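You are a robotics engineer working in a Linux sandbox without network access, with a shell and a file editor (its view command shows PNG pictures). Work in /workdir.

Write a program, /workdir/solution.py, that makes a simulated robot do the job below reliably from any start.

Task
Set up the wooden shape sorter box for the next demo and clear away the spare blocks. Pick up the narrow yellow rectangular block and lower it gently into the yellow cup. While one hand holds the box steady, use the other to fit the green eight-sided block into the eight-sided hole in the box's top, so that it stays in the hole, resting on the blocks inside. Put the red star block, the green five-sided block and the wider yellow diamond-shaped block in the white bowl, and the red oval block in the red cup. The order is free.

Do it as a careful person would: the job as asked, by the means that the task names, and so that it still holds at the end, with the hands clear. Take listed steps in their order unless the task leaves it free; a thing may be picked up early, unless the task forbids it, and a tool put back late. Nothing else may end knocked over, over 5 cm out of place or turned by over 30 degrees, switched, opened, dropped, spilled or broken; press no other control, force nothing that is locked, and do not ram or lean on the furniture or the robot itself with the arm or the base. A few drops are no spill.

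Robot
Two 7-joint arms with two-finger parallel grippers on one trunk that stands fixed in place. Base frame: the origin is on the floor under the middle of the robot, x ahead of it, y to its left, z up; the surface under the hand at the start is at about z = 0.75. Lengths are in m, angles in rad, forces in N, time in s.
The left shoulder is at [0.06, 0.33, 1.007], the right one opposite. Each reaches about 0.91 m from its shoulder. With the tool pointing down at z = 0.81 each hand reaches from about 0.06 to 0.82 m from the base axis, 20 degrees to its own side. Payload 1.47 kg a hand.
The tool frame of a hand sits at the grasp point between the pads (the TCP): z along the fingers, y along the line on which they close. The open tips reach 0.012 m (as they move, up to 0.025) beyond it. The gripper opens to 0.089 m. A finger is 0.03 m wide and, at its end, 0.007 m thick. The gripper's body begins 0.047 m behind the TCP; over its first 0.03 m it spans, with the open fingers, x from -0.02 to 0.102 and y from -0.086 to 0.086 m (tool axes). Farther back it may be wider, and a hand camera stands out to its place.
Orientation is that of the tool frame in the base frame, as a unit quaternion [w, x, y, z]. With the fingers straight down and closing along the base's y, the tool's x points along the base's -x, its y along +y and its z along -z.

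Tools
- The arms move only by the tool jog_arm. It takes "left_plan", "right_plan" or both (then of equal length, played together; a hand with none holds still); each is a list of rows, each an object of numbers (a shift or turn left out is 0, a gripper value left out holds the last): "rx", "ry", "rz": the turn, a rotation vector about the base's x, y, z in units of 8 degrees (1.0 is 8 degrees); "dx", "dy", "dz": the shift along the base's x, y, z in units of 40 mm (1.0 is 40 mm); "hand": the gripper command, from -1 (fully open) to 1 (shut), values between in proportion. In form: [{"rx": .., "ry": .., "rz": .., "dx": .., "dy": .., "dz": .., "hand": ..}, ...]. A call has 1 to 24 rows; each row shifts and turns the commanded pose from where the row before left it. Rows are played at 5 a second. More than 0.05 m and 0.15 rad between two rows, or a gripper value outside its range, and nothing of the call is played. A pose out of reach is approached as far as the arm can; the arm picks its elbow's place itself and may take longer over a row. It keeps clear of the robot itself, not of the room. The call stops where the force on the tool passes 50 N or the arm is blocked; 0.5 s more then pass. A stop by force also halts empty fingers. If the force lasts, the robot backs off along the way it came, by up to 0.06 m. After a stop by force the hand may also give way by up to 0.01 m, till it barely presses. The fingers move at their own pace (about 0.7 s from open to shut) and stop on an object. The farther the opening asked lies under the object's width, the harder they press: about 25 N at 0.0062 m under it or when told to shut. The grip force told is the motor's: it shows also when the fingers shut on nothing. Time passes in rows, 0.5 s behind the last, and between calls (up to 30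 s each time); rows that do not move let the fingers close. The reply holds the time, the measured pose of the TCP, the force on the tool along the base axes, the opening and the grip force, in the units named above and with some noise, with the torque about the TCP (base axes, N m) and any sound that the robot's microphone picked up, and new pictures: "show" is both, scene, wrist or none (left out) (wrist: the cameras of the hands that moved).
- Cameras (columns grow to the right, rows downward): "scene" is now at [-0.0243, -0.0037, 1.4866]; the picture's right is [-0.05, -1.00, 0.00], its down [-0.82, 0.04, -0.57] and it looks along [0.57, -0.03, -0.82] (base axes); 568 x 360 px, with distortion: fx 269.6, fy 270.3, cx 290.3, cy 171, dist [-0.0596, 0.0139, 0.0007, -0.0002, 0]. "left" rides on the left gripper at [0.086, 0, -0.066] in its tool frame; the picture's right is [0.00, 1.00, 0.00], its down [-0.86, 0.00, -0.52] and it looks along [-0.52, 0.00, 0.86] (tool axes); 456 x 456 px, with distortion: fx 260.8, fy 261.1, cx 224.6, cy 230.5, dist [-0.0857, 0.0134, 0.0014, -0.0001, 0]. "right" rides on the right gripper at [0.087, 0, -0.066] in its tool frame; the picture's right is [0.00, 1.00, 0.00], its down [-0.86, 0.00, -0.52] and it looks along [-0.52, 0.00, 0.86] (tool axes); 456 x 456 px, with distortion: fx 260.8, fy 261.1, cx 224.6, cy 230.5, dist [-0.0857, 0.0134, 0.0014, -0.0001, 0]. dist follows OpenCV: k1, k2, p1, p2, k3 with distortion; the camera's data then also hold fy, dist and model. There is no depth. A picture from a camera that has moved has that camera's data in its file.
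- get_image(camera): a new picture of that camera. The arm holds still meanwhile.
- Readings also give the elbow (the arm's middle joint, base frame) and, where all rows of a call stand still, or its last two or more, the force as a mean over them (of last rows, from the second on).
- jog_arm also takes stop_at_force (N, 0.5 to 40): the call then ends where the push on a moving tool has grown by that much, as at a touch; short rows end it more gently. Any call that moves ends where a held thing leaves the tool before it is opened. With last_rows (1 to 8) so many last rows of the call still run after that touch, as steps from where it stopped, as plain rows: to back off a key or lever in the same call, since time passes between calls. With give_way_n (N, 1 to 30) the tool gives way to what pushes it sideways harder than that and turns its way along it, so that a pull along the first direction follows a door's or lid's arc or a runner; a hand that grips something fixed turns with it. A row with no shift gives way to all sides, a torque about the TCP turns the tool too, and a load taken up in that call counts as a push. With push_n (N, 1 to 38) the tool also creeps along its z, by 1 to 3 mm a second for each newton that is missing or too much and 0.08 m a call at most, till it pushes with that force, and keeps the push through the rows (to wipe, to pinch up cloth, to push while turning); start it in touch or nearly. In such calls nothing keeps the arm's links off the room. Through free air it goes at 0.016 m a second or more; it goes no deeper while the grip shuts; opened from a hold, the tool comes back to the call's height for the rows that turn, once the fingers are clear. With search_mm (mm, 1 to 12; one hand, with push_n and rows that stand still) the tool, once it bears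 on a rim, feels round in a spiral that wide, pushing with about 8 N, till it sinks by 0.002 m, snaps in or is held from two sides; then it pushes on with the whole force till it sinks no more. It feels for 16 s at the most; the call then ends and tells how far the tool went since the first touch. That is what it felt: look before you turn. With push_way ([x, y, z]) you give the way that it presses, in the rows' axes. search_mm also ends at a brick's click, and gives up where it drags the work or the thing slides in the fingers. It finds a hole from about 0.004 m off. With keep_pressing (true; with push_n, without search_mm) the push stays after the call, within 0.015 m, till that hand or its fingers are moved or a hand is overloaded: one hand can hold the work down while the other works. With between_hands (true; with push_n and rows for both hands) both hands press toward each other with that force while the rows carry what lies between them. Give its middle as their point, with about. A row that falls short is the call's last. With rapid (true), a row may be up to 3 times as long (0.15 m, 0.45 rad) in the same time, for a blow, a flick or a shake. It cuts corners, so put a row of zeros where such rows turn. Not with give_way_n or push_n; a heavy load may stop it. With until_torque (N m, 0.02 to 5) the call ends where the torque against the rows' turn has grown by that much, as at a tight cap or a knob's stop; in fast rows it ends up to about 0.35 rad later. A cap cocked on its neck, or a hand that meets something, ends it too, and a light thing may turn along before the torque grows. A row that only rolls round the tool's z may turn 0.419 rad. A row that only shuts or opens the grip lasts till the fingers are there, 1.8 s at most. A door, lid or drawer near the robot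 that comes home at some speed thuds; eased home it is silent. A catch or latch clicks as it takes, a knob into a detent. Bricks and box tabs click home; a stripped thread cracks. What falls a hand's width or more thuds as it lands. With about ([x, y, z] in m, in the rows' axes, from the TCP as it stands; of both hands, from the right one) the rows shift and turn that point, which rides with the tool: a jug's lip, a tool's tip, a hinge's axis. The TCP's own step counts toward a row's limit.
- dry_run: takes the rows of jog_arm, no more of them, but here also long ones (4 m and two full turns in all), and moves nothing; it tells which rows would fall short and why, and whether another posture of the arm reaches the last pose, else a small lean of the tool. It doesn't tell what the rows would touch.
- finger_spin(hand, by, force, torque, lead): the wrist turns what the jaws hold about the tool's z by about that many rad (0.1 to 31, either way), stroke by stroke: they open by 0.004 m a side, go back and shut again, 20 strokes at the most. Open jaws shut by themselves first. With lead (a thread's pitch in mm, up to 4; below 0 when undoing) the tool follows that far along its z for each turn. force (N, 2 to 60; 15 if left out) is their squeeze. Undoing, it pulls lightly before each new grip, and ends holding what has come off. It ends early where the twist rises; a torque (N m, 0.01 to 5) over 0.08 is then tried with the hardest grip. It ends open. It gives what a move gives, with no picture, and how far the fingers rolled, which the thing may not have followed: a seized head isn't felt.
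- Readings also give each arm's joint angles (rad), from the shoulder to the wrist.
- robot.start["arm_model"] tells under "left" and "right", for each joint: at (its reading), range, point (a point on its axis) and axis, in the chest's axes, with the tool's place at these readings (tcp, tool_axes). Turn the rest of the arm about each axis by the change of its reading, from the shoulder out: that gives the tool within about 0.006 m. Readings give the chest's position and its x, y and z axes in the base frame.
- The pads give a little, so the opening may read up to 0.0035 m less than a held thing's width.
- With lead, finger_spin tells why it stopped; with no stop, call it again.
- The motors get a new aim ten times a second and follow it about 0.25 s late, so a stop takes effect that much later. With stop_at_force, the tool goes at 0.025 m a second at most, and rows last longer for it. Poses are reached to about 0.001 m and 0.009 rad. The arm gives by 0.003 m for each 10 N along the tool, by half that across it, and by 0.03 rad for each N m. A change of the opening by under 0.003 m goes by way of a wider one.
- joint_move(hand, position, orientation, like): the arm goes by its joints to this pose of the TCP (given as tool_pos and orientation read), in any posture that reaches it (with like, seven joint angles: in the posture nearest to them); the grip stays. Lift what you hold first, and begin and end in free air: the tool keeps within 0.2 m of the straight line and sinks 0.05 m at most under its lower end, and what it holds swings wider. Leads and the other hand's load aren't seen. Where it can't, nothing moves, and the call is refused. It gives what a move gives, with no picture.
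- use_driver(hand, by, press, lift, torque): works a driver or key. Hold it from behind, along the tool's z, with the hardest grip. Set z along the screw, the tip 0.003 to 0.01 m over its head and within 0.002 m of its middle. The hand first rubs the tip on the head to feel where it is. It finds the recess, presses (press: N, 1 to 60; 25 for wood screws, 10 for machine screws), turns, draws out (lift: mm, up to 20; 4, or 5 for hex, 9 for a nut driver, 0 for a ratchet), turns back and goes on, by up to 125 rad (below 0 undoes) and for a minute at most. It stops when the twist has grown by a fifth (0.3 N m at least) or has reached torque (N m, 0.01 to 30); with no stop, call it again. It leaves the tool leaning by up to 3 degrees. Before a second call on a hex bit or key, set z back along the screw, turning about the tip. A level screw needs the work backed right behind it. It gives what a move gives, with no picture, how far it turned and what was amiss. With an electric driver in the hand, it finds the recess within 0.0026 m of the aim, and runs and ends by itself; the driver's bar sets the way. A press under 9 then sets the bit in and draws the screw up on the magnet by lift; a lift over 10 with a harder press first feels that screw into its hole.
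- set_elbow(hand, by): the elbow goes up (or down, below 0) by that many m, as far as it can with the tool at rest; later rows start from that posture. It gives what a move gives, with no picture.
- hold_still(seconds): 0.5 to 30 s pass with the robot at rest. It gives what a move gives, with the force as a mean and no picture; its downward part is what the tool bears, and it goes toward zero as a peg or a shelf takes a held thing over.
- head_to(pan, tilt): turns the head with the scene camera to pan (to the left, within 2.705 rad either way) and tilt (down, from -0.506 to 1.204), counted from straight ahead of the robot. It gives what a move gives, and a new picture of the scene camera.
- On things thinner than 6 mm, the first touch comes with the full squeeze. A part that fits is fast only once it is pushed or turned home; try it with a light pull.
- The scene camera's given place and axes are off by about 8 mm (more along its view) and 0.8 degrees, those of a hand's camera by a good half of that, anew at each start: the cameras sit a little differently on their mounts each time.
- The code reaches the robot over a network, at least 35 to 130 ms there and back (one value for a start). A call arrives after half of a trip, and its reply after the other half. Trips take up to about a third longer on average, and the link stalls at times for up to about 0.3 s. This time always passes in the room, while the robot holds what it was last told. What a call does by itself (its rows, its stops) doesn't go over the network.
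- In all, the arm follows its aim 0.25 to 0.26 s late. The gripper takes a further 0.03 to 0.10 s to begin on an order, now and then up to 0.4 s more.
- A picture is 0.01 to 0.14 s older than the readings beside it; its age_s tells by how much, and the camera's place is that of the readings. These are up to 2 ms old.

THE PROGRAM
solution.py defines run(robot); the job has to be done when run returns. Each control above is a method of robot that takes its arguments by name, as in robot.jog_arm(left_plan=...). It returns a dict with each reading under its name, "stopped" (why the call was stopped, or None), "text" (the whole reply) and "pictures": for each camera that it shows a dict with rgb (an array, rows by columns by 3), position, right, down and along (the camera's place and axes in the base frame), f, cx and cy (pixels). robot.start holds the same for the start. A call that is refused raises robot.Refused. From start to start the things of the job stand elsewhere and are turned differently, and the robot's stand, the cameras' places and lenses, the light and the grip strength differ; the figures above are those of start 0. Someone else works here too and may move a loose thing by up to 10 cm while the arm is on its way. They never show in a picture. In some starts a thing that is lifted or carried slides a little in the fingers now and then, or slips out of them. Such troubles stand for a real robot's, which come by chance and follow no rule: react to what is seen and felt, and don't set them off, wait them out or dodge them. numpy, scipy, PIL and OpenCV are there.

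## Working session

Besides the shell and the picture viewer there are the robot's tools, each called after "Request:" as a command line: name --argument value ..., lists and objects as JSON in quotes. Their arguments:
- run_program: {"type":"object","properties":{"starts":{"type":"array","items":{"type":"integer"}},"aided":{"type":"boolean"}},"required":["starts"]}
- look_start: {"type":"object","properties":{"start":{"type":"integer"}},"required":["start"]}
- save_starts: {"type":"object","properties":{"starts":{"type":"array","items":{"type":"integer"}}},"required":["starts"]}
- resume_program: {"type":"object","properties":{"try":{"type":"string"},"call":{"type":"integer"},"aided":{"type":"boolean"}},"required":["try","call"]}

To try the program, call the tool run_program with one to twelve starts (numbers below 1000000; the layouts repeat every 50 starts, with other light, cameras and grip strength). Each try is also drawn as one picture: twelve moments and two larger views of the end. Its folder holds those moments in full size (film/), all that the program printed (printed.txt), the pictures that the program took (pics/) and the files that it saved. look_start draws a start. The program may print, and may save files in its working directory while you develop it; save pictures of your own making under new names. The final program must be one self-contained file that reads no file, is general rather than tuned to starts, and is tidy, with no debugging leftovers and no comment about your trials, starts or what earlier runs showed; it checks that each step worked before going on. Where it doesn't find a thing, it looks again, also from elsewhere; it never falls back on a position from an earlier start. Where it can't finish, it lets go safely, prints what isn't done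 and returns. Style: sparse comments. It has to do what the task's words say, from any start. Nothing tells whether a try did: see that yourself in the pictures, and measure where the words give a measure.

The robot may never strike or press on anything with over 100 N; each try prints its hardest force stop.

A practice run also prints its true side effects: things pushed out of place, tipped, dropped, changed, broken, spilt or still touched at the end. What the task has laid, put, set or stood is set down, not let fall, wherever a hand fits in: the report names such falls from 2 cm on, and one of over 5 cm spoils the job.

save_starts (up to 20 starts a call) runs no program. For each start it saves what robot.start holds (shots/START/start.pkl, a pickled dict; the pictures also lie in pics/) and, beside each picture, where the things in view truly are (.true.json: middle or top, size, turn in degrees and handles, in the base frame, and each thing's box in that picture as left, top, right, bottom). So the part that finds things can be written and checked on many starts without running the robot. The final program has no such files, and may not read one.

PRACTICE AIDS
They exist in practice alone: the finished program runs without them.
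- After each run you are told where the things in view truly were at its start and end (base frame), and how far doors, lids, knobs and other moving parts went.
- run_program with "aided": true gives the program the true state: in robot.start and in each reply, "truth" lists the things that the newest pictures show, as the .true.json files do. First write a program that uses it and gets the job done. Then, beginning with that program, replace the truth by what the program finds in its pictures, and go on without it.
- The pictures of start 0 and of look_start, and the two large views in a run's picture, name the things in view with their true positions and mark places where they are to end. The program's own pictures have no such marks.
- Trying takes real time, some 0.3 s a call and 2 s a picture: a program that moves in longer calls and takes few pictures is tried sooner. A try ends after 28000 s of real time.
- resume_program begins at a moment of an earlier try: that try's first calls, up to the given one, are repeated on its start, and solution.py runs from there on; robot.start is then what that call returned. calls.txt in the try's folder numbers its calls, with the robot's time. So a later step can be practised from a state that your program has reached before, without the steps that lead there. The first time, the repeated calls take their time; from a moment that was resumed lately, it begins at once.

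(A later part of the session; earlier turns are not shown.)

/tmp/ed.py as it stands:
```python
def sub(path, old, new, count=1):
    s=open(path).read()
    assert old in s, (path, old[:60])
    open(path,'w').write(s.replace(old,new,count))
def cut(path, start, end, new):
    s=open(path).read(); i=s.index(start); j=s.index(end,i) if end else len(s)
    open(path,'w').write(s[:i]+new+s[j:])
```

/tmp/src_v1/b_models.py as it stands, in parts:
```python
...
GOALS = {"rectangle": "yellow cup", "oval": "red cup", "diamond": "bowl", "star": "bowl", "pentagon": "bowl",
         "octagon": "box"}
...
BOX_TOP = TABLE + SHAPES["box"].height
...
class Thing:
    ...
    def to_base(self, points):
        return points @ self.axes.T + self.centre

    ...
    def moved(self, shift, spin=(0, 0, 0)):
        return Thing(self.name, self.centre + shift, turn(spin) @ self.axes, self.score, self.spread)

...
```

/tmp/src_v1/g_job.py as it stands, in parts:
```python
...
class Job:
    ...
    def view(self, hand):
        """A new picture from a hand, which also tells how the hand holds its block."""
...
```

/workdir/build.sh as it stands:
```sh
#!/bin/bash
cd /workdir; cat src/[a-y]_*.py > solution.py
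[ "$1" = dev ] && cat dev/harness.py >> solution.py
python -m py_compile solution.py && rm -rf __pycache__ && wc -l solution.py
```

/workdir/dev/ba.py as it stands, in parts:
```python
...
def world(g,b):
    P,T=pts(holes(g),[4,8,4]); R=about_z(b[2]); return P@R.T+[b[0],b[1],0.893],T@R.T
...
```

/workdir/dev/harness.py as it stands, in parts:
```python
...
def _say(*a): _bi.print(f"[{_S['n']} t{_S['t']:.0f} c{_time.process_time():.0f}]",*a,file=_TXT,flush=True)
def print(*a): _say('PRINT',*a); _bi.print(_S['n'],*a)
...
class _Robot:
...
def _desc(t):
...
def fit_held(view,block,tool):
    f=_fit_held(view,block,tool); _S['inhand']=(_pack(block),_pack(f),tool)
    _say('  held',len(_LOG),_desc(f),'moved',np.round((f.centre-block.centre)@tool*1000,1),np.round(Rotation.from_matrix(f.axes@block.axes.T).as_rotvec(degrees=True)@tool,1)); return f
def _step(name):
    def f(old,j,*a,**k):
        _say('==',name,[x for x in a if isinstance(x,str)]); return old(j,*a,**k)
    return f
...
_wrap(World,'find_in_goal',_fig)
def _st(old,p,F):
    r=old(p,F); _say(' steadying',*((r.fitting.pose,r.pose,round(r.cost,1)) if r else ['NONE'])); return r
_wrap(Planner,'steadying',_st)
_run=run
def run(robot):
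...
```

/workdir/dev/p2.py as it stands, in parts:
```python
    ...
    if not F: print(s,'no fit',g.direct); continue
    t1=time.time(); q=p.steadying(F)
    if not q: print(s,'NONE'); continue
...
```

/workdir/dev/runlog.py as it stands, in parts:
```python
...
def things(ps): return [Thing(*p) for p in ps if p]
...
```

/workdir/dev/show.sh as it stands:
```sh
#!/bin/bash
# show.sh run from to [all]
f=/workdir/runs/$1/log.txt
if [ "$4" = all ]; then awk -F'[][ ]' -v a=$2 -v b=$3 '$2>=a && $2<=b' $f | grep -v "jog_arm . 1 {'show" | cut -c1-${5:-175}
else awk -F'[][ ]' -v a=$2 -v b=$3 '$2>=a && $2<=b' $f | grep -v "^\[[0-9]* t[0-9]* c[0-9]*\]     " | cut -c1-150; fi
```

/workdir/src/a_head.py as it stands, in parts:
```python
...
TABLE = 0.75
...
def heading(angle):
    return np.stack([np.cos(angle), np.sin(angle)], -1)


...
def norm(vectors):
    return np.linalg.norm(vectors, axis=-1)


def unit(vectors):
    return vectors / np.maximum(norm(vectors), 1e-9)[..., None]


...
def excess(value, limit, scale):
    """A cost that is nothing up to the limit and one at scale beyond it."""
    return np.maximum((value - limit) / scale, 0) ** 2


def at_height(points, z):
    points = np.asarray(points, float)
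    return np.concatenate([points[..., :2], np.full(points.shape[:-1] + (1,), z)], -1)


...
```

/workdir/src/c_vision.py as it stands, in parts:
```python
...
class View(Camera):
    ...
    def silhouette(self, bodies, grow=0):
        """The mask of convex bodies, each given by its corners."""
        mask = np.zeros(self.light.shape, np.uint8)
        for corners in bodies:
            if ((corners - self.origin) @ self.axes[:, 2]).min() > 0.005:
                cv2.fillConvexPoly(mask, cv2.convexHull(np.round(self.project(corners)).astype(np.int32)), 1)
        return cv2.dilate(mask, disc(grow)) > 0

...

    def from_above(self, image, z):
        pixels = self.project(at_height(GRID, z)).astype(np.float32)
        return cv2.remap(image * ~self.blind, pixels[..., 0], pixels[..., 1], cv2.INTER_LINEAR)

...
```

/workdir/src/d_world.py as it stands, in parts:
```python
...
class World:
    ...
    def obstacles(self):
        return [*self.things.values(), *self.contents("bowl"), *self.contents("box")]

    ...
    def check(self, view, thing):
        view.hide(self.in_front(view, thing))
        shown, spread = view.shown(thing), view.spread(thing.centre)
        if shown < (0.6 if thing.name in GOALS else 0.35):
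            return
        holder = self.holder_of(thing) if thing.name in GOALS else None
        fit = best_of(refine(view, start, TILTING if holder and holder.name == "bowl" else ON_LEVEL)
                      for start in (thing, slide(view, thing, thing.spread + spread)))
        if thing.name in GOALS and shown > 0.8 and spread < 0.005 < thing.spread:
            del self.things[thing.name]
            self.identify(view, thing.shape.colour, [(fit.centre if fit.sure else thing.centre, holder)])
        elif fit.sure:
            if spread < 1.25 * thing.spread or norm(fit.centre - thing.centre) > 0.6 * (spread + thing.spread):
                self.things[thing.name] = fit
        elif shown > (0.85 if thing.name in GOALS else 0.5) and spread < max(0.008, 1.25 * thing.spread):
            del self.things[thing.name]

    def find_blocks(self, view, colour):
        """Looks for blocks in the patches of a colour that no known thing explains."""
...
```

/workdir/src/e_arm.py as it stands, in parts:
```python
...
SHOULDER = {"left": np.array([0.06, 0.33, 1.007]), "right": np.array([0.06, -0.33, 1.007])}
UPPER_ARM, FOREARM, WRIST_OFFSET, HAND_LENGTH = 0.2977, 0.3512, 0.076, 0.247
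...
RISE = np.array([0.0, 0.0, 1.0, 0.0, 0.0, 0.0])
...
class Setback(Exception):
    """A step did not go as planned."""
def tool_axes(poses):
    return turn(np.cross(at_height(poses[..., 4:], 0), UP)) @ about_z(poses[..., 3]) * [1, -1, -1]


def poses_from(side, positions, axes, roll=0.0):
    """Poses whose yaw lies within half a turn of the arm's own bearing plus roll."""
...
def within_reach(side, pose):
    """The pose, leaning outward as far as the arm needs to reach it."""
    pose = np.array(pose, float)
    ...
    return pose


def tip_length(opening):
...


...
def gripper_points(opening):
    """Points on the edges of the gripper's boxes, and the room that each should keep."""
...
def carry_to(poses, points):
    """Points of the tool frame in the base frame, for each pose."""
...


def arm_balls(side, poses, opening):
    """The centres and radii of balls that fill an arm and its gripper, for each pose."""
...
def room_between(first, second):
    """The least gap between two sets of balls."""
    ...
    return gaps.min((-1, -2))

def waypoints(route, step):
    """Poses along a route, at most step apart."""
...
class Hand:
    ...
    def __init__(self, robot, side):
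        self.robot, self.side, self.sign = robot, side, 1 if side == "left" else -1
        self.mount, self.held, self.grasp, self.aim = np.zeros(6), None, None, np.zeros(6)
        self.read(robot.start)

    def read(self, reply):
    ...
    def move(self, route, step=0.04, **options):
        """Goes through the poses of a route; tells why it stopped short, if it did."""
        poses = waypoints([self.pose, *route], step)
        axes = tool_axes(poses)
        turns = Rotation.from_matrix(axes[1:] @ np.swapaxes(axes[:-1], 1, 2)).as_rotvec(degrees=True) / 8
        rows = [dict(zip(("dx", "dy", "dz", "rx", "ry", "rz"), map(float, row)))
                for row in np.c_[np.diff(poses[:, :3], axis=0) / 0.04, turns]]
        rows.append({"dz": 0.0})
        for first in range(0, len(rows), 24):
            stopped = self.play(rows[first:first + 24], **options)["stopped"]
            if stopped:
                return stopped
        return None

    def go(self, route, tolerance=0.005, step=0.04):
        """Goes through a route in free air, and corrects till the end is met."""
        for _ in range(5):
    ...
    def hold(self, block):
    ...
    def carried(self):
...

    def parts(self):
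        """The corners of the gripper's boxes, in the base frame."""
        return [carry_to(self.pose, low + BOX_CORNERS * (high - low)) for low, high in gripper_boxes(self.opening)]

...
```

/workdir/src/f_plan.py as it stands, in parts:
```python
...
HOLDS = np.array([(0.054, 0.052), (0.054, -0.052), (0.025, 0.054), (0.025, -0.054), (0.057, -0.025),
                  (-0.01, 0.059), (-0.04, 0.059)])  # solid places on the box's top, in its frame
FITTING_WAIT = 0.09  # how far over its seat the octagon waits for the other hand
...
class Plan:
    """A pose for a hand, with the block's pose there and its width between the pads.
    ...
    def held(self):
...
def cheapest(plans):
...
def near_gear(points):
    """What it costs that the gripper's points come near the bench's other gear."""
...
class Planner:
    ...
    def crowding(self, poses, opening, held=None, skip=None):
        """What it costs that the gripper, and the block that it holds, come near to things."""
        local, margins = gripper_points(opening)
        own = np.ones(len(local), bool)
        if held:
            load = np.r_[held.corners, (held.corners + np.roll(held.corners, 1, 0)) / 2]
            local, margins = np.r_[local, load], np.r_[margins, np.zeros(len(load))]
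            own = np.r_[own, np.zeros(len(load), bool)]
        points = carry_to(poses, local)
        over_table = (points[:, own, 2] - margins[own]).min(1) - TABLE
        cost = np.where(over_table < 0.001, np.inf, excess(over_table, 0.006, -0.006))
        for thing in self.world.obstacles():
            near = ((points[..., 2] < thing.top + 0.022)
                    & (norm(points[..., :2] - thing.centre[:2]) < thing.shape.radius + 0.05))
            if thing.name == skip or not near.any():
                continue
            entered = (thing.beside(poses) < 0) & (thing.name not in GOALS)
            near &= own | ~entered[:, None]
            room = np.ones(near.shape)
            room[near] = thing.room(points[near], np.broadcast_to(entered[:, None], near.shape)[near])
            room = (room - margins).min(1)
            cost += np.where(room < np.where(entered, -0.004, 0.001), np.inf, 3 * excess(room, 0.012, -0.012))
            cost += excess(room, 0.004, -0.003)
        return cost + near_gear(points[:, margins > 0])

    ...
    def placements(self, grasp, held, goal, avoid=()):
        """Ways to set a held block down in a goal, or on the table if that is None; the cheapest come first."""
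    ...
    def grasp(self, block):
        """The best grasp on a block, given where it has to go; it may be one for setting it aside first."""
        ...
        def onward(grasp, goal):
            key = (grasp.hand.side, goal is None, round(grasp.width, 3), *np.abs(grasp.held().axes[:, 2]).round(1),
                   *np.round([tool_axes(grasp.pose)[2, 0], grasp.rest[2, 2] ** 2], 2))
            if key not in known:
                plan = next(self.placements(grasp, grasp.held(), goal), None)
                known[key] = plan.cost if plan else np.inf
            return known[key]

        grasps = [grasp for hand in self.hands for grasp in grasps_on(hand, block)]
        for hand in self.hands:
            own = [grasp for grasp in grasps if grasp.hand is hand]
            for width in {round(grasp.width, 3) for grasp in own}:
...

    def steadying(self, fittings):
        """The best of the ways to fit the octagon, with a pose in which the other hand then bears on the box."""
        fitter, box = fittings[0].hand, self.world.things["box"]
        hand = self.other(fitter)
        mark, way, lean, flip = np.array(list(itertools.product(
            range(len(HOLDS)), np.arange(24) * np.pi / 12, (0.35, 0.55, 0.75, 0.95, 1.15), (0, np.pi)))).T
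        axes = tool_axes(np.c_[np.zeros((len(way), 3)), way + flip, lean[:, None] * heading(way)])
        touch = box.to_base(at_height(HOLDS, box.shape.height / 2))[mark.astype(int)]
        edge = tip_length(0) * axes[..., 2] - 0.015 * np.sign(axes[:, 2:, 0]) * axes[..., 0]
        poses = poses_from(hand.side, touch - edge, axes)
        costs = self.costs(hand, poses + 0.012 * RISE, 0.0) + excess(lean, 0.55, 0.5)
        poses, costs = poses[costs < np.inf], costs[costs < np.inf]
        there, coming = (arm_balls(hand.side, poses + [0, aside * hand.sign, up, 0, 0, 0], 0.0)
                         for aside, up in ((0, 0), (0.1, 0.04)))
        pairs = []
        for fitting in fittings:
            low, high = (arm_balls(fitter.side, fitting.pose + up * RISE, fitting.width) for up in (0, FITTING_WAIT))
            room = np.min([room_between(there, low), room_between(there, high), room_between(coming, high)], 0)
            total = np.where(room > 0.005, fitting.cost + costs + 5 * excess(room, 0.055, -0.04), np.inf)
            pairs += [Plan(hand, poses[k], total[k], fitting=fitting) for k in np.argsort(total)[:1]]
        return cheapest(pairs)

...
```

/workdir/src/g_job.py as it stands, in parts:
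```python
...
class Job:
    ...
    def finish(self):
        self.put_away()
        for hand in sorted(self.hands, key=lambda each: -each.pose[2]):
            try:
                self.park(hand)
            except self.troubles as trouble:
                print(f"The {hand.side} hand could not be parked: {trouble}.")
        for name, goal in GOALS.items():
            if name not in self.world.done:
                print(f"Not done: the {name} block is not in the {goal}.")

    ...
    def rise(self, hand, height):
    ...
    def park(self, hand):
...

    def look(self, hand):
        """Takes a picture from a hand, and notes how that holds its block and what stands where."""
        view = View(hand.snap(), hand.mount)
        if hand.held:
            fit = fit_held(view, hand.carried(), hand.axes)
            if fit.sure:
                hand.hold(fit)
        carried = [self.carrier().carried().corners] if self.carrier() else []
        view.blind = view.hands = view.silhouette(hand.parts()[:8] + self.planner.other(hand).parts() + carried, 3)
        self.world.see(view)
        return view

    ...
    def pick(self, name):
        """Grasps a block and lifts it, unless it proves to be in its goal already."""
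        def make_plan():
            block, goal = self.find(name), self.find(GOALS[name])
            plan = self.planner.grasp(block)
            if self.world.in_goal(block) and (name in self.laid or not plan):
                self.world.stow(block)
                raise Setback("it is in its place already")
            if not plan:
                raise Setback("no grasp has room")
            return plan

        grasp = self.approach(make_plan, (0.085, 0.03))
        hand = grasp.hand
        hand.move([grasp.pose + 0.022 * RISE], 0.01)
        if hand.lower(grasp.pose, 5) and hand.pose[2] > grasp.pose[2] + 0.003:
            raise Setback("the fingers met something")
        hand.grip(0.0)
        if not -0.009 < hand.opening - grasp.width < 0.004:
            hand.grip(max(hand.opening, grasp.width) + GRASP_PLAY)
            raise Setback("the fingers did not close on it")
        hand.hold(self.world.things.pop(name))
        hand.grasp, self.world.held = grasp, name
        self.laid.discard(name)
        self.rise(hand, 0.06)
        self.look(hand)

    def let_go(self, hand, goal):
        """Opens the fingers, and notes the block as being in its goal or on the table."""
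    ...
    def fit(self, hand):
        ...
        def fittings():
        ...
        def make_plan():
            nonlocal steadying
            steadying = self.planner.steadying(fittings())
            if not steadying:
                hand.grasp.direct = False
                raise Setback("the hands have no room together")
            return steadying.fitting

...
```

```bash
cd /workdir && dev/show.sh 008_start0 78 176 | grep -v "  see \| grasp \|held"
```

```text
[80 t150 c21] == set_down ['bowl']
[80 t150 c21]  travel right [ 0.432 -0.366  0.93  -0.179 -0.193  0.03 ]
[82 t156 c22]  travel right [ 0.431 -0.355  0.888 -0.182 -0.171  0.039]
[86 t163 c23]  lower (4,) False miss [-1.4 -0.5 -0.7  3.1  0.8 -5.8]
[88 t167 c23]  lower (3, 0.0015) True miss [ 0.8 -0.7  5.  -5.1  1.7  4.9]
[91 t170 c23]  travel right [ 0.393 -0.358  0.946 -0.084  0.299 -0.025]
[93 t173 c23]  in_goal 23 diamond [ 0.442 -0.36   0.779] s0.91 sp5 ERR [-1.2  0.3  2.2] 0 tilt 1/0
[93 t173 c23] == transfer ['star']
[93 t173 c23] == pick ['star']
[93 t173 c23]  travel right [ 0.28 -0.5   1.1  -0.5   0.    0.  ]
[94 t176 c23]  travel left [ 0.317  0.148  1.05  -0.616  0.245 -0.173]
[96 t180 c26]  travel left [0.28 0.5  1.1  0.5  0.   0.  ]
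[97 t186 c26]  travel right [0.351 0.133 0.883 1.314 0.    0.   ]
[101 t194 c27]  travel right [0.351 0.13  0.828 1.311 0.    0.   ]
[105 t200 c27]  lower (5,) False miss [ 1.4  0.8 -0.8  3.3  0.4  2.8]
[109 t205 c28] == set_down ['bowl']
[109 t205 c28]  travel right [ 0.476 -0.373  0.928 -0.142  0.047 -0.008]
[112 t213 c29]  travel right [ 0.476 -0.374  0.888 -0.159  0.026  0.014]
[117 t221 c30]  lower (4,) True miss [-0.4 -1.7 22.2  2.9 -0.7 -2.1]
[119 t223 c30]  lower (7,) True miss [-1.1 -1.7 21.   2.9 -0.7 -2.1]
[119 t223 c30] PRINT star: it met something on the way down.
[119 t223 c30] == regroup []
[121 t227 c30] == set_down ['bowl']
[121 t227 c30]  travel right [ 0.476 -0.345  0.935  0.628  0.003  0.019]
[123 t231 c31]  travel right [ 0.473 -0.346  0.893  0.611  0.119  0.086]
[127 t239 c32]  lower (4,) False miss [ 0.1  0.8  1.1  1.   1.6 -4.2]
[129 t243 c32]  lower (3, 0.0015) True miss [ 0.7 -0.5  3.7 -0.9  1.2  3.9]
[132 t246 c32]  travel right [ 0.389 -0.359  0.946 -0.087  0.299 -0.026]
[134 t250 c32]  in_goal 32 diamond [ 0.436 -0.361  0.78 ] s0.86 sp5 ERR [-1.8  0.3  2.7] 1 tilt 1/0
[134 t250 c32]  in_goal 32 star [ 0.469 -0.345  0.786] s0.49 sp5 ERR [-2.6 -0.8 -2.4] -0 tilt 6/9
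[134 t250 c32] == transfer ['pentagon']
[134 t250 c32] == pick ['pentagon']
[134 t250 c35]  travel right [ 0.363 -0.011  0.883  0.848  0.     0.   ]
[138 t259 c36]  travel right [ 0.362 -0.01   0.828  0.808  0.     0.   ]
[142 t265 c36]  lower (5,) False miss [ 0.  -0.  -1.1 -1.1  0.8 -1.8]
[146 t270 c37] == set_down ['bowl']
[146 t270 c37]  travel right [ 0.454 -0.393  0.933  1.931  0.015  0.005]
[148 t276 c38]  travel right [ 0.458 -0.393  0.893  1.922  0.008 -0.032]
[153 t284 c38]  lower (4,) True miss [-1.3  0.1 18.5 -1.9  0.5 -0.5]
[155 t286 c38]  lower (7,) True miss [-1.1 -0.4 17.5 -3.   4.9 -1.2]
[155 t286 c38] PRINT pentagon: it met something on the way down.
[155 t286 c38] == regroup []
[157 t290 c38] == set_down ['bowl']
[157 t290 c39]  travel right [ 0.465 -0.397  0.934 -1.225 -0.003  0.036]
[160 t298 c39]  travel right [ 0.464 -0.394  0.891 -1.212 -0.002  0.006]
[164 t305 c40]  lower (4,) False miss [ 0.1 -0.3  0.1 -3.1  5.5 -3.7]
[166 t309 c40]  lower (3, 0.0015) True miss [ 0.5  0.5  5.8 -3.1  5.5 -3.7]
[169 t312 c40]  travel right [ 0.391 -0.358  0.946 -0.085  0.299 -0.026]
[171 t316 c40]  in_goal 40 diamond [ 0.434 -0.362  0.779] s0.93 sp5 ERR [-2.7  0.6  0.8] 1 tilt 1/3
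[171 t316 c41]  in_goal 40 star [ 0.466 -0.348  0.785] s0.45 sp5 ERR [-3.7 -0.7 -1.9] 1 tilt 3/9
[171 t316 c41]  in_goal 40 pentagon [ 0.461 -0.378  0.784] s0.66 sp5 ERR [-5.5  6.   2.2] 5 tilt 3/15
[171 t316 c41] == transfer ['octagon']
[171 t316 c41] == pick ['octagon']
[171 t316 c41]  travel right [ 0.28 -0.5   1.1  -0.5   0.    0.  ]
[172 t320 c41]  travel left [0.418 0.263 0.885 1.805 0.    0.   ]
[176 t327 c41]  travel left [0.42  0.262 0.83  1.806 0.    0.   ]
```

View /workdir/runs/008_start0/film.png

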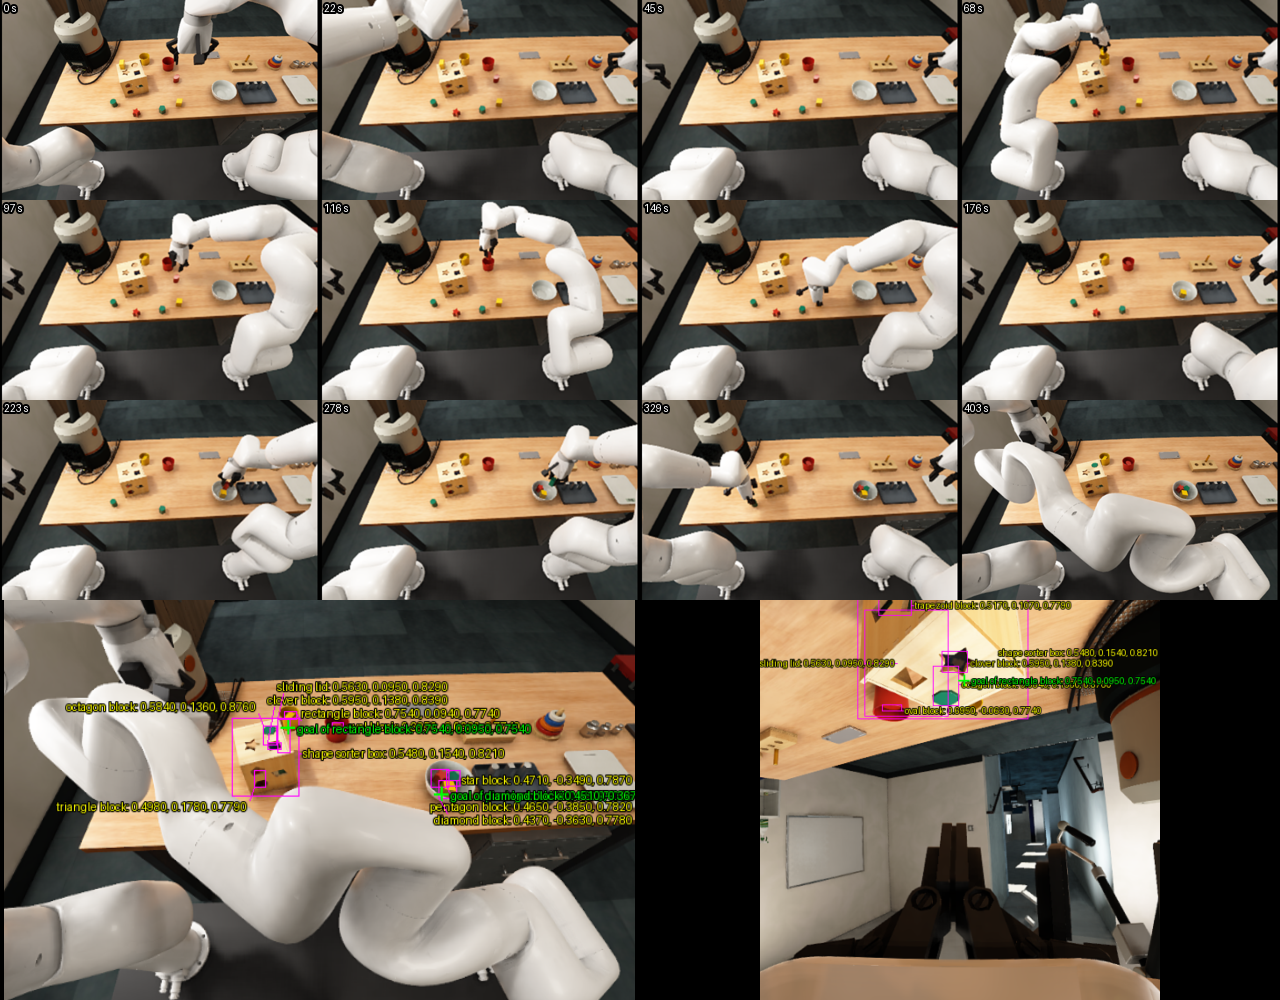

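```bash
cd /workdir && grep "LOST\|see.*star\|calibrate\|in_goal" runs/008_start0/log.txt | cut -c1-140 | head -30; dev/show.sh 008_start0 112 117 | cut -c1-140; dev/show.sh 008_start0 148 153
```

```text
[9 t22 c1]  calibrate left True [ 1.604 -0.798  5.538 11.502  5.487  2.641]
[9 t22 c5]   see 0 star [0.35  0.133 0.77 ] s0.52 sp9 ERR [-0.4  0.5  0. ] 1 tilt 0/0
[9 t22 c5]   see 1 star [0.349 0.133 0.77 ] s0.55 sp11 ERR [-1.   0.4  0. ] 0 tilt 0/0
[9 t22 c5]   see 2 star [0.349 0.133 0.77 ] s0.57 sp10 ERR [-0.6  0.6  0. ] 0 tilt 0/0
[16 t40 c6]  calibrate right True [ 1.105  5.749 -3.946  0.274 -2.388 -0.591]
[16 t40 c6]   see 3 star [0.346 0.132 0.77 ] s0.68 sp12 ERR [-3.7 -0.7  0. ] -0 tilt 0/0
[16 t40 c7]   see 4 star [0.345 0.134 0.77 ] s0.55 sp14 ERR [-5.4  1.7  0. ] 1 tilt 0/0
[42 t84 c12]  in_goal 11 rectangle [0.753 0.095 0.774] s0.71 sp5 ERR [-0.6  0.6  0. ] 0 tilt 0/0
[47 t99 c15]   see 12 star [0.366 0.113 0.767] LYING s0.36 sp9 ERR [ 16.3 -19.4  -3.3] -17 tilt 90/0
[55 t109 c16]   see 14 star LOST
[68 t131 c18]  in_goal 17 oval [ 0.693 -0.064  0.774] s0.66 sp5 ERR [-2.5 -0.9  0. ] -0 tilt 0/0
[93 t173 c23]  in_goal 23 diamond [ 0.442 -0.36   0.779] s0.91 sp5 ERR [-1.2  0.3  2.2] 0 tilt 1/0
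[96 t180 c23]   see 24 star [0.349 0.134 0.77 ] s0.52 sp7 ERR [-0.7  1.4  0. ] 0 tilt 0/0
[101 t194 c27]   see 25 star [0.349 0.131 0.77 ] s0.67 sp4 ERR [-0.7 -1.7  0. ] 0 tilt 0/0
[103 t197 c27]   see 26 star [0.349 0.131 0.77 ] s0.66 sp3 ERR [-0.7 -1.4  0. ] -0 tilt 0/0
[134 t250 c32]  in_goal 32 diamond [ 0.436 -0.361  0.78 ] s0.86 sp5 ERR [-1.8  0.3  2.7] 1 tilt 1/0
[134 t250 c32]  in_goal 32 star [ 0.469 -0.345  0.786] s0.49 sp5 ERR [-2.6 -0.8 -2.4] -0 tilt 6/9
[171 t316 c40]  in_goal 40 diamond [ 0.434 -0.362  0.779] s0.93 sp5 ERR [-2.7  0.6  0.8] 1 tilt 1/3
[171 t316 c41]  in_goal 40 star [ 0.466 -0.348  0.785] s0.45 sp5 ERR [-3.7 -0.7 -1.9] 1 tilt 3/9
[171 t316 c41]  in_goal 40 pentagon [ 0.461 -0.378  0.784] s0.66 sp5 ERR [-5.5  6.   2.2] 5 tilt 3/15
[112 t213 c29]   held 28 star [ 0.478 -0.369  0.9  ] s0.57 sp3 ERR [-1.6  0.6 -1.3] 1 tilt 2/3 moved [-0.1 -0.1  1.6] [-1.1  1.3 -1. ]
[112 t213 c29]  travel right [ 0.476 -0.374  0.888 -0.159  0.026  0.014]
[114 t216 c30]   held 29 star [ 0.476 -0.372  0.86 ] s0.54 sp3 ERR [-1.9  0.3 -1.2] 1 tilt 1/2 moved [ 0.1  0.1 -0.2] [0.3 0.6 0.1]
[114 t216 c30]   see 29 bowl [ 0.449 -0.364  0.778] s1.07 sp4 ERR [0.3 0.1]
[117 t221 c30]  lower (4,) True miss [-0.4 -1.7 22.2  2.9 -0.7 -2.1]
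[148 t276 c37]   held 36 pentagon [ 0.453 -0.395  0.903] s0.53 sp3 ERR [ 1.3 -4.6 -2.9] 0 tilt 2/1 moved [-1.4 -1.4  1.4] [-1.1  1.8 -0.5]
[148 t276 c37]   see 36 bowl [ 0.451 -0.365  0.778] s1.07 sp5 ERR [ 0.6 -2.5]
[148 t276 c38]  travel right [ 0.458 -0.393  0.893  1.922  0.008 -0.032]
[150 t278 c38]   held 37 pentagon [ 0.457 -0.397  0.863] s0.63 sp3 ERR [ 1.6 -4.8 -2.7] 2 tilt 0/2 moved [-0.1  0.3 -0.7] [-0.3  0.1 -0.3]
[150 t278 c38]   see 37 bowl [ 0.451 -0.365  0.778] s1.06 sp4 ERR [ 0.5 -1.9]
[153 t284 c38]  lower (4,) True miss [-1.3  0.1 18.5 -1.9  0.5 -0.5]
```

```bash
cd /workdir && PYTHONPATH=dev python - <<'E'
from ed import *
cut('src/f_plan.py','    def steadying(',None,'''    def holds(self, hand):
        """The poses in which a shut hand can bear on the box's top, and their costs."""
        box = self.world.things["box"]
        mark, way, lean, flip = np.array(list(itertools.product(
            range(len(HOLDS)), np.arange(24) * np.pi / 12, (0.35, 0.55, 0.75, 0.95, 1.15), (0, np.pi)))).T
        axes = tool_axes(np.c_[np.zeros((len(way), 3)), way + flip, lean[:, None] * heading(way)])
        touch = box.to_base(at_height(HOLDS, box.shape.height / 2))[mark.astype(int)]
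        edge = tip_length(0) * axes[..., 2] - 0.015 * np.sign(axes[:, 2:, 0]) * axes[..., 0]
        poses = poses_from(hand.side, touch - edge, axes)
        # The wrist stays on its own side of the other arm.
        across = SHOULDER[self.other(hand).side]
        beside = -hand.sign * np.cross(poses[:, :3] - HAND_LENGTH * axes[..., 2] - across, unit(box.centre - across))[:, 2]
        poses, costs = poses[beside > 0.08], (excess(lean, 0.55, 0.5) + excess(beside, 0.17, -0.06))[beside > 0.08]
        costs += self.costs(hand, poses + 0.012 * RISE, 0.0)
        return poses[costs < 6], costs[costs < 6]

    def steadying(self, fittings, holds):
        """The best of the ways to fit the octagon, with the hold on the box that goes best with it."""
        pairs, (poses, costs) = [], holds
        for fitting in fittings if len(poses) else []:
            fitter, hand = fitting.hand, self.other(fitting.hand)
            there = arm_balls(hand.side, poses, 0.0)
            room = np.min([room_between(there, arm_balls(fitter.side, fitting.pose + up * RISE, fitting.width))
                           for up in (0, FITTING_WAIT)], 0)
            total = np.where(room > 0.01, fitting.cost + costs + 5 * excess(room, 0.055, -0.04), np.inf)
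            pairs.append(Plan(hand, poses[total.argmin()], total.min(), fitting=fitting))
        return cheapest(pairs)

    def route(self, hand, goal):
        """A way to a goal, over all that stands near it or may have been moved there, and round the other arm."""
        other, routes = self.other(hand), []
        other_arm = arm_balls(other.side, other.pose, other.opening)
        local = np.r_[gripper_points(hand.opening)[0], hand.held.corners if hand.held else np.zeros((0, 3))]
        middle, aside = (hand.pose + goal) / 2, np.array([0, 0.14 * hand.sign, 0, 0, 0, 0])
        drawn_back = np.r_[min(middle[0], 0.42), np.clip(middle[1], -0.3, 0.25), middle[2:]]
        for via in ([], [drawn_back], [goal + aside], [hand.pose + aside]):
            swept = carry_to(waypoints([hand.pose, *via, goal], 0.04) * (1 - RISE), local)
            tops = [thing.top for thing in self.world.obstacles() if thing.beside(swept[:, ::5]).min() < 0.1]
            tops.append(TABLE + 0.062 if "box" in self.world.things else BOX_TOP + 0.04)
            lowest = max(tops) + 0.025 - swept[..., 2].min()
            for height in np.maximum(sorted((hand.pose[2], goal[2]), reverse=True), lowest):
                route = [within_reach(hand.side, np.r_[pose[:2], height, pose[3:]]) for pose in (hand.pose, *via, goal)]
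                poses = waypoints([hand.pose, *route, goal], 0.03)
                room = room_between(arm_balls(hand.side, poses, hand.opening), other_arm)
                cost = 5 * excess(room, 0.055, -0.04).max() + near_gear(carry_to(poses, local)).max()
                if room.min() > min(0.005, room[0] - 0.002):
                    routes.append((cost + 0.3 * len(via) + 0.01 * len(routes), route + [goal]))
        if not routes:
            raise Setback("the other arm is in the way")
        return min(routes, key=lambda entry: entry[0])[1]
''')
sub('src/f_plan.py','''            if key not in known:
                plan = next(self.placements(grasp, grasp.held(), goal), None)
                known[key] = plan.cost if plan else np.inf
            return known[key]
''','''            if key not in known:
                plans = self.placements(grasp, grasp.held(), goal)
                fits = goal and goal.name == "box"
                plan = self.steadying(plans, holds[self.other(grasp.hand)]) if fits else next(plans, None)
                known[key] = plan.cost if plan else np.inf
            return known[key]

        holds = {hand: self.holds(hand) for hand in self.hands if goal.name == "box"}''')
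sub('src/f_plan.py','''if goal.name == "box"}
        grasps''','''if goal.name == "box"}
        grasps''')
sub('src/f_plan.py','''            room = (room - margins).min(1)
''','''            room = (room - margins).min(1) - (0.004 if thing.name in self.world.done else 0)
''')
sub('src/g_job.py','steadying = self.planner.steadying(fittings())','steadying = self.planner.steadying(fittings(), self.planner.holds(helper))')

# a move that falls short ends at once
sub('src/e_arm.py','''            if stopped:
                return stopped
        return None
''','''            if stopped:
                return stopped
            if norm((self.pose - poses[:first + 25][-1])[:3]) > 0.025:
                raise Setback(f"the {self.side} arm fell short")
        return None
''')
# in-hand depth reference
sub('src/e_arm.py','''        self.read(robot.start)
''','''        self.seeming = np.zeros(3)
        self.read(robot.start)
''')
sub('src/e_arm.py','''    def parts(self):''','''    def regard(self, view, level=None):
        """Notes how the block sits in the fingers. While its level is known, that shows how far off it seems."""
        fit = fit_held(view, self.carried().moved(self.axes @ self.seeming), self.axes)
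        if fit.sure:
            if level:
                ray = fit.centre - view.origin
                self.seeming = np.clip(ray * (fit.centre[2] - level) / ray[2], -0.005, 0.005) @ self.axes
            self.hold(fit.moved(-self.axes @ self.seeming))

    def parts(self):''')
sub('src/g_job.py','''    def look(self, hand):''','''    def look(self, hand, level=None):''')
sub('src/g_job.py','''            fit = fit_held(view, hand.carried(), hand.axes)
            if fit.sure:
                hand.hold(fit)
''','''            hand.regard(view, level)
''')
sub('src/g_job.py','''        self.rise(hand, 0.06)
        self.look(hand)

''','''        self.look(hand, grasp.block.centre[2])
        self.rise(hand, 0.06)

''')
sub('src/g_job.py','''        for hand in sorted(self.hands, key=lambda each: -each.pose[2]):
            try:
                self.park(hand)
            except self.troubles as trouble:
                print(f"The {hand.side} hand could not be parked: {trouble}.")
''','''        for hand in self.hands * 2:
            try:
                self.park(hand)
            except self.troubles as trouble:
                print(f"The {hand.side} hand was not parked: {trouble}.")
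''')
sub('src/d_world.py','''        elif shown > (0.85 if thing.name in GOALS else 0.5) and spread < max(0.008, 1.25 * thing.spread):
            del self.things[thing.name]
''','''        elif shown > (0.85 if thing.name in GOALS else 0.5) and spread < max(0.008, 1.25 * thing.spread):
            if spread < 0.006 or view.filled(thing) < 0.4:
                del self.things[thing.name]
''')
sub('src/c_vision.py','''    def from_above(''','''    def filled(self, thing):
        """The share of a thing's place in the picture that has its colour."""
        place = self.silhouette([thing.corners]) & ~self.blind
        return (self.masks.get(thing.shape.colour, 0) * place).sum() / max(place.sum(), 1)

    def from_above(''')
sub('dev/harness.py',"def _st(old,p,F):\n    r=old(p,F); _say(","def _st(old,p,F,H):\n    r=old(p,F,H)\n    if isinstance(F,list): _say(")
sub('dev/harness.py',"if r else ['NONE'])); return r\n_wrap(Planner,'steadying'","if r else ['NONE']))\n    return r\n_wrap(Planner,'steadying'")
sub('dev/harness.py',"    _say('  held',len(_LOG),_desc(f),","    _say('  fit ',len(_LOG),'s%.2f'%f.score,")
sub('dev/harness.py',"def _step(name):","def _regard(old,h,v,level=None):\n    old(h,v,level); _say('  held',_desc(h.carried()),h.seeming*1000)\n_wrap(Hand,'regard',_regard)\ndef _step(name):")
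sub('dev/p2.py','q=p.steadying(F)','q=p.steadying(F,p.holds(p.other(g.hand)))')
E
sed -n '/def grasp(/,/def holds/p' src/f_plan.py; cd dev; OMP_NUM_THREADS=1 python p2.py
```

```text
    def grasp(self, block):
        """The best grasp on a block, given where it has to go; it may be one for setting it aside first."""
        goal = self.world.things[GOALS[block.name]]
        known = self.known.setdefault((block.name, len(self.world.done), *(goal.centre // 0.02)), {})

        def onward(grasp, goal):
            key = (grasp.hand.side, goal is None, round(grasp.width, 3), *np.abs(grasp.held().axes[:, 2]).round(1),
                   *np.round([tool_axes(grasp.pose)[2, 0], grasp.rest[2, 2] ** 2], 2))
            if key not in known:
                plans = self.placements(grasp, grasp.held(), goal)
                fits = goal and goal.name == "box"
                plan = self.steadying(plans, holds[self.other(grasp.hand)]) if fits else next(plans, None)
                known[key] = plan.cost if plan else np.inf
            return known[key]

        holds = {hand: self.holds(hand) for hand in self.hands if goal.name == "box"}
        grasps = [grasp for hand in self.hands for grasp in grasps_on(hand, block)]
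        for hand in self.hands:
            own = [grasp for grasp in grasps if grasp.hand is hand]
            for width in {round(grasp.width, 3) for grasp in own}:
                alike = [grasp for grasp in own if round(grasp.width, 3) == width]
                costs = self.costs(hand, np.array([grasp.pose for grasp in alike]), width + GRASP_PLAY, skip=block.name)
                for grasp, cost in zip(alike, costs):
                    grasp.cost += cost
        standing = Thing.resting(block.name, block.centre)
        eventual = min(onward(grasp, goal) for hand in self.hands for grasp in grasps_on(hand, standing))
        if eventual == np.inf:
            return None
        best = None
        for grasp in sorted(grasps, key=lambda plan: plan.cost):
            if grasp.cost + eventual >= (best.cost if best else np.inf):
                break
            aside = eventual + (5 if abs(grasp.rest[2, 2]) > 0.9 else 9)
            grasp.direct = onward(grasp, goal) < aside or onward(grasp, goal) < aside + onward(grasp, None)
            grasp.cost += onward(grasp, goal) if grasp.direct else aside + onward(grasp, None)
            best = cheapest([best, grasp])
        return best

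    def holds(self, hand):
0 right [0.59 0.13 0.92 1.05 0.05 0.09] 0.6 | [ 0.48  0.2   0.92  1.83  0.19 -0.72] 1.3 room 47 route 3 65 t 2.7 0.1 0.0
1 right [ 0.55  0.01  0.92 -0.3   0.    0.  ] 0.1 | [ 0.5   0.11  0.92  1.31 -0.19 -0.72] 0.5 room 51 route 3 63 t 2.9 0.3 0.0
2 left [0.76 0.18 0.92 0.63 0.16 0.12] 1.0 | [ 0.69  0.11  0.92 -1.57  0.    0.95] 2.7 room 41 route 3 53 t 0.6 0.0 0.0
3 left [ 0.72  0.11  0.92  1.61  0.01 -0.2 ] 1.2 | [ 0.67  0.03  0.92 -1.57  0.    0.75] 2.2 room 44 route 3 61 t 0.8 0.1 0.0
4 left [ 0.57  0.18  0.92  0.75 -0.15 -0.14] 0.3 | [ 0.48  0.09  0.92 -1.31 -0.14  0.53] 0.7 room 54 route 3 53 t 2.4 0.3 0.0
5 left [ 0.55  0.24  0.92  1.01 -0.11 -0.17] 0.3 | [ 0.49  0.14  0.92 -1.05 -0.27  0.48] 0.7 room 54 route 3 53 t 2.2 0.3 0.0
6 right [0.62 0.08 0.92 0.98 0.11 0.17] 0.2 | [ 0.52  0.15  0.92  1.83  0.19 -0.72] 1.0 room 49 route 3 70 t 2.1 0.2 0.0
7 right [ 0.48  0.15  0.92 -0.75 -0.15  0.14] 0.5 | [ 0.46  0.25  0.92  1.57 -0.   -0.75] 1.2 room 44 route 3 61 t 1.8 0.1 0.0
8 left [0.81 0.2  0.92 0.21 0.29 0.06] 1.5 | [ 0.72  0.15  0.92 -1.83  0.3   1.11] 4.0 room 50 route 3 54 t 0.5 0.0 0.0
9 left [0.66 0.11 0.92 0.72 0.   0.  ] 0.1 | [ 0.6   0.02  0.92 -1.57  0.    0.75] 0.7 room 54 route 3 68 t 2.0 0.3 0.0
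10 left [0.76 0.24 0.92 0.09 0.2  0.02] 0.4 | [ 0.69  0.17  0.92 -1.83  0.25  0.92] 3.0 room 38 route 3 50 t 0.6 0.0 0.1
11 left [0.35 0.19 0.92 0.45 0.   0.  ] 0.1 | [ 0.46  0.14  0.92 -1.31 -0.25  0.92] 1.5 room 51 route 3 61 t 2.5 0.2 0.0
12 right [0.52 0.15 0.92 0.16 0.1  0.02] 0.1 | [ 0.59  0.25  0.92  1.83  0.19 -0.72] 1.0 room 45 route 3 59 t 1.9 0.2 0.0
13 left [0.56 0.07 0.92 0.99 0.   0.  ] 0.2 | [ 0.52 -0.02  0.92 -1.57  0.    0.75] 0.8 room 54 route 3 68 t 4.0 0.3 0.0
14 left [ 0.72  0.09  0.92  1.85  0.06 -0.19] 1.2 | [ 0.69 -0.    0.92 -1.57  0.    0.75] 2.1 room 45 route 3 61 t 0.9 0.1 0.0
15 right [ 0.63  0.14  0.92 -1.5  -0.03  0.4 ] 1.8 | [ 0.6   0.24  0.92  1.83  0.14 -0.53] 2.1 room 58 route 3 59 t 1.2 0.1 0.0
16 right [ 0.47  0.14  0.92 -0.45  0.    0.  ] 0.2 | [ 0.52  0.25  0.92  1.83  0.19 -0.72] 0.9 room 48 route 3 66 t 2.6 0.2 0.0
17 right [0.58 0.12 0.92 0.33 0.09 0.03] 0.2 | [ 0.54  0.24  0.92  1.57 -0.   -0.75] 0.7 room 49 route 3 74 t 2.0 0.2 0.0
18 right [ 0.45  0.04  0.92 -0.19  0.    0.  ] 0.1 | [ 0.36  0.05  0.92 -2.88  0.72  0.19] 1.0 room 49 route 3 64 t 4.0 0.2 0.0
19 left [ 0.58  0.16  0.92  0.54 -0.17 -0.1 ] 0.3 | [ 0.51  0.1   0.92 -1.57  0.    0.75] 1.3 room 49 route 3 54 t 2.0 0.2 0.0
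20 left [0.65 0.04 0.92 0.75 0.   0.  ] 0.2 | [ 0.65 -0.08  0.92 -1.57  0.    0.55] 0.6 room 57 route 3 70 t 2.3 0.3 0.0
21 left [0.59 0.2  0.92 1.01 0.   0.  ] 0.2 | [ 0.62  0.09  0.92 -1.31 -0.14  0.53] 0.5 room 57 route 3 70 t 2.1 0.3 0.1
22 left [ 0.51  0.13  0.92  1.64  0.01 -0.2 ] 0.6 | [ 0.56  0.05  0.92 -1.05 -0.37  0.65] 1.7 room 40 route 3 58 t 2.0 0.2 0.0
23 left [0.68 0.21 0.92 1.55 0.   0.  ] 0.6 | [ 0.66  0.12  0.92 -1.57  0.    0.75] 1.4 room 47 route 3 62 t 0.8 0.1 0.0
24 left [0.71 0.14 0.92 0.56 0.   0.  ] 0.5 | [ 0.64  0.08  0.92 -1.57  0.    0.95] 1.7 room 48 route 3 58 t 1.0 0.1 0.0
25 left [0.44 0.09 0.92 0.16 0.   0.  ] 0.1 | [ 0.46 -0.03  0.92 -1.31 -0.19  0.72] 0.7 room 49 route 3 74 t 3.1 0.3 0.0
26 right [ 0.47  0.01  0.92 -0.09 -0.2   0.02] 0.3 | [ 0.39  0.1   0.92  1.57 -0.   -0.55] 0.8 room 49 route 3 53 t 3.2 0.3 0.0
27 right [ 0.44  0.14  0.92 -0.09  0.2  -0.02] 0.3 | [ 0.51  0.22  0.92  1.57 -0.   -0.95] 2.0 room 39 route 3 47 t 2.3 0.1 0.1
28 right [0.6  0.09 0.92 0.26 0.1  0.03] 0.1 | [ 0.57  0.2   0.92  1.57 -0.   -0.55] 0.6 room 47 route 3 59 t 2.6 0.2 0.0
29 right [ 0.41  0.07  0.92 -0.86  0.    0.  ] 0.3 | [ 0.41  0.17  0.92  1.57 -0.   -0.75] 1.2 room 42 route 3 60 t 2.3 0.2 0.0
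30 right [ 0.58  0.13  0.92 -1.31 -0.05  0.19] 0.8 | [ 0.47  0.18  0.92  1.57 -0.   -0.55] 1.1 room 56 route 3 64 t 2.5 0.1 0.0
31 left [0.63 0.15 0.92 0.52 0.   0.  ] 0.1 | [ 0.69  0.04  0.92 -1.57  0.    0.75] 0.8 room 48 route 3 70 t 2.3 0.3 0.0
32 left [0.69 0.21 0.92 1.27 0.   0.  ] 0.4 | [ 0.67  0.12  0.92 -1.57  0.    0.75] 1.1 room 50 route 3 64 t 0.9 0.1 0.0
33 right [0.41 0.21 0.92 3.25 0.4  0.04] 1.3 | [ 0.5   0.24  0.92  1.57 -0.   -0.95] 3.5 room 46 route 3 41 t 2.8 0.1 0.0
34 left [ 0.73  0.16  0.92 -0.63  0.08 -0.06] 0.2 | [ 0.74  0.04  0.92 -1.83  0.19  0.72] 1.0 room 50 route 3 71 t 0.8 0.1 0.0
35 left [0.64 0.18 0.92 0.79 0.   0.  ] 0.1 | [ 0.64  0.06  0.92 -1.31 -0.14  0.53] 0.5 room 53 route 3 64 t 2.1 0.3 0.1
36 left [0.71 0.13 0.92 0.93 0.   0.  ] 0.8 | [ 0.62  0.09  0.92 -1.57  0.    0.95] 2.3 room 44 route 3 50 t 1.0 0.1 0.0
37 left [ 0.62  0.1   0.92  0.58 -0.17 -0.11] 0.3 | [ 0.68  0.    0.92 -1.57  0.    0.75] 0.9 room 50 route 3 73 t 2.4 0.3 0.0
38 left [0.61 0.18 0.92 0.61 0.   0.  ] 0.1 | [ 0.59  0.06  0.92 -1.05 -0.37  0.65] 0.5 room 53 route 3 67 t 2.4 0.3 0.0
39 left [ 0.39  0.08  0.92 -0.59  0.    0.  ] 0.0 | [ 0.27  0.06  0.92  3.14  0.75 -0.  ] 0.5 room 61 route 3 80 t 4.1 0.3 0.1
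```

```bash
cd /workdir && ./build.sh dev
```

```text
1575 solution.py
```

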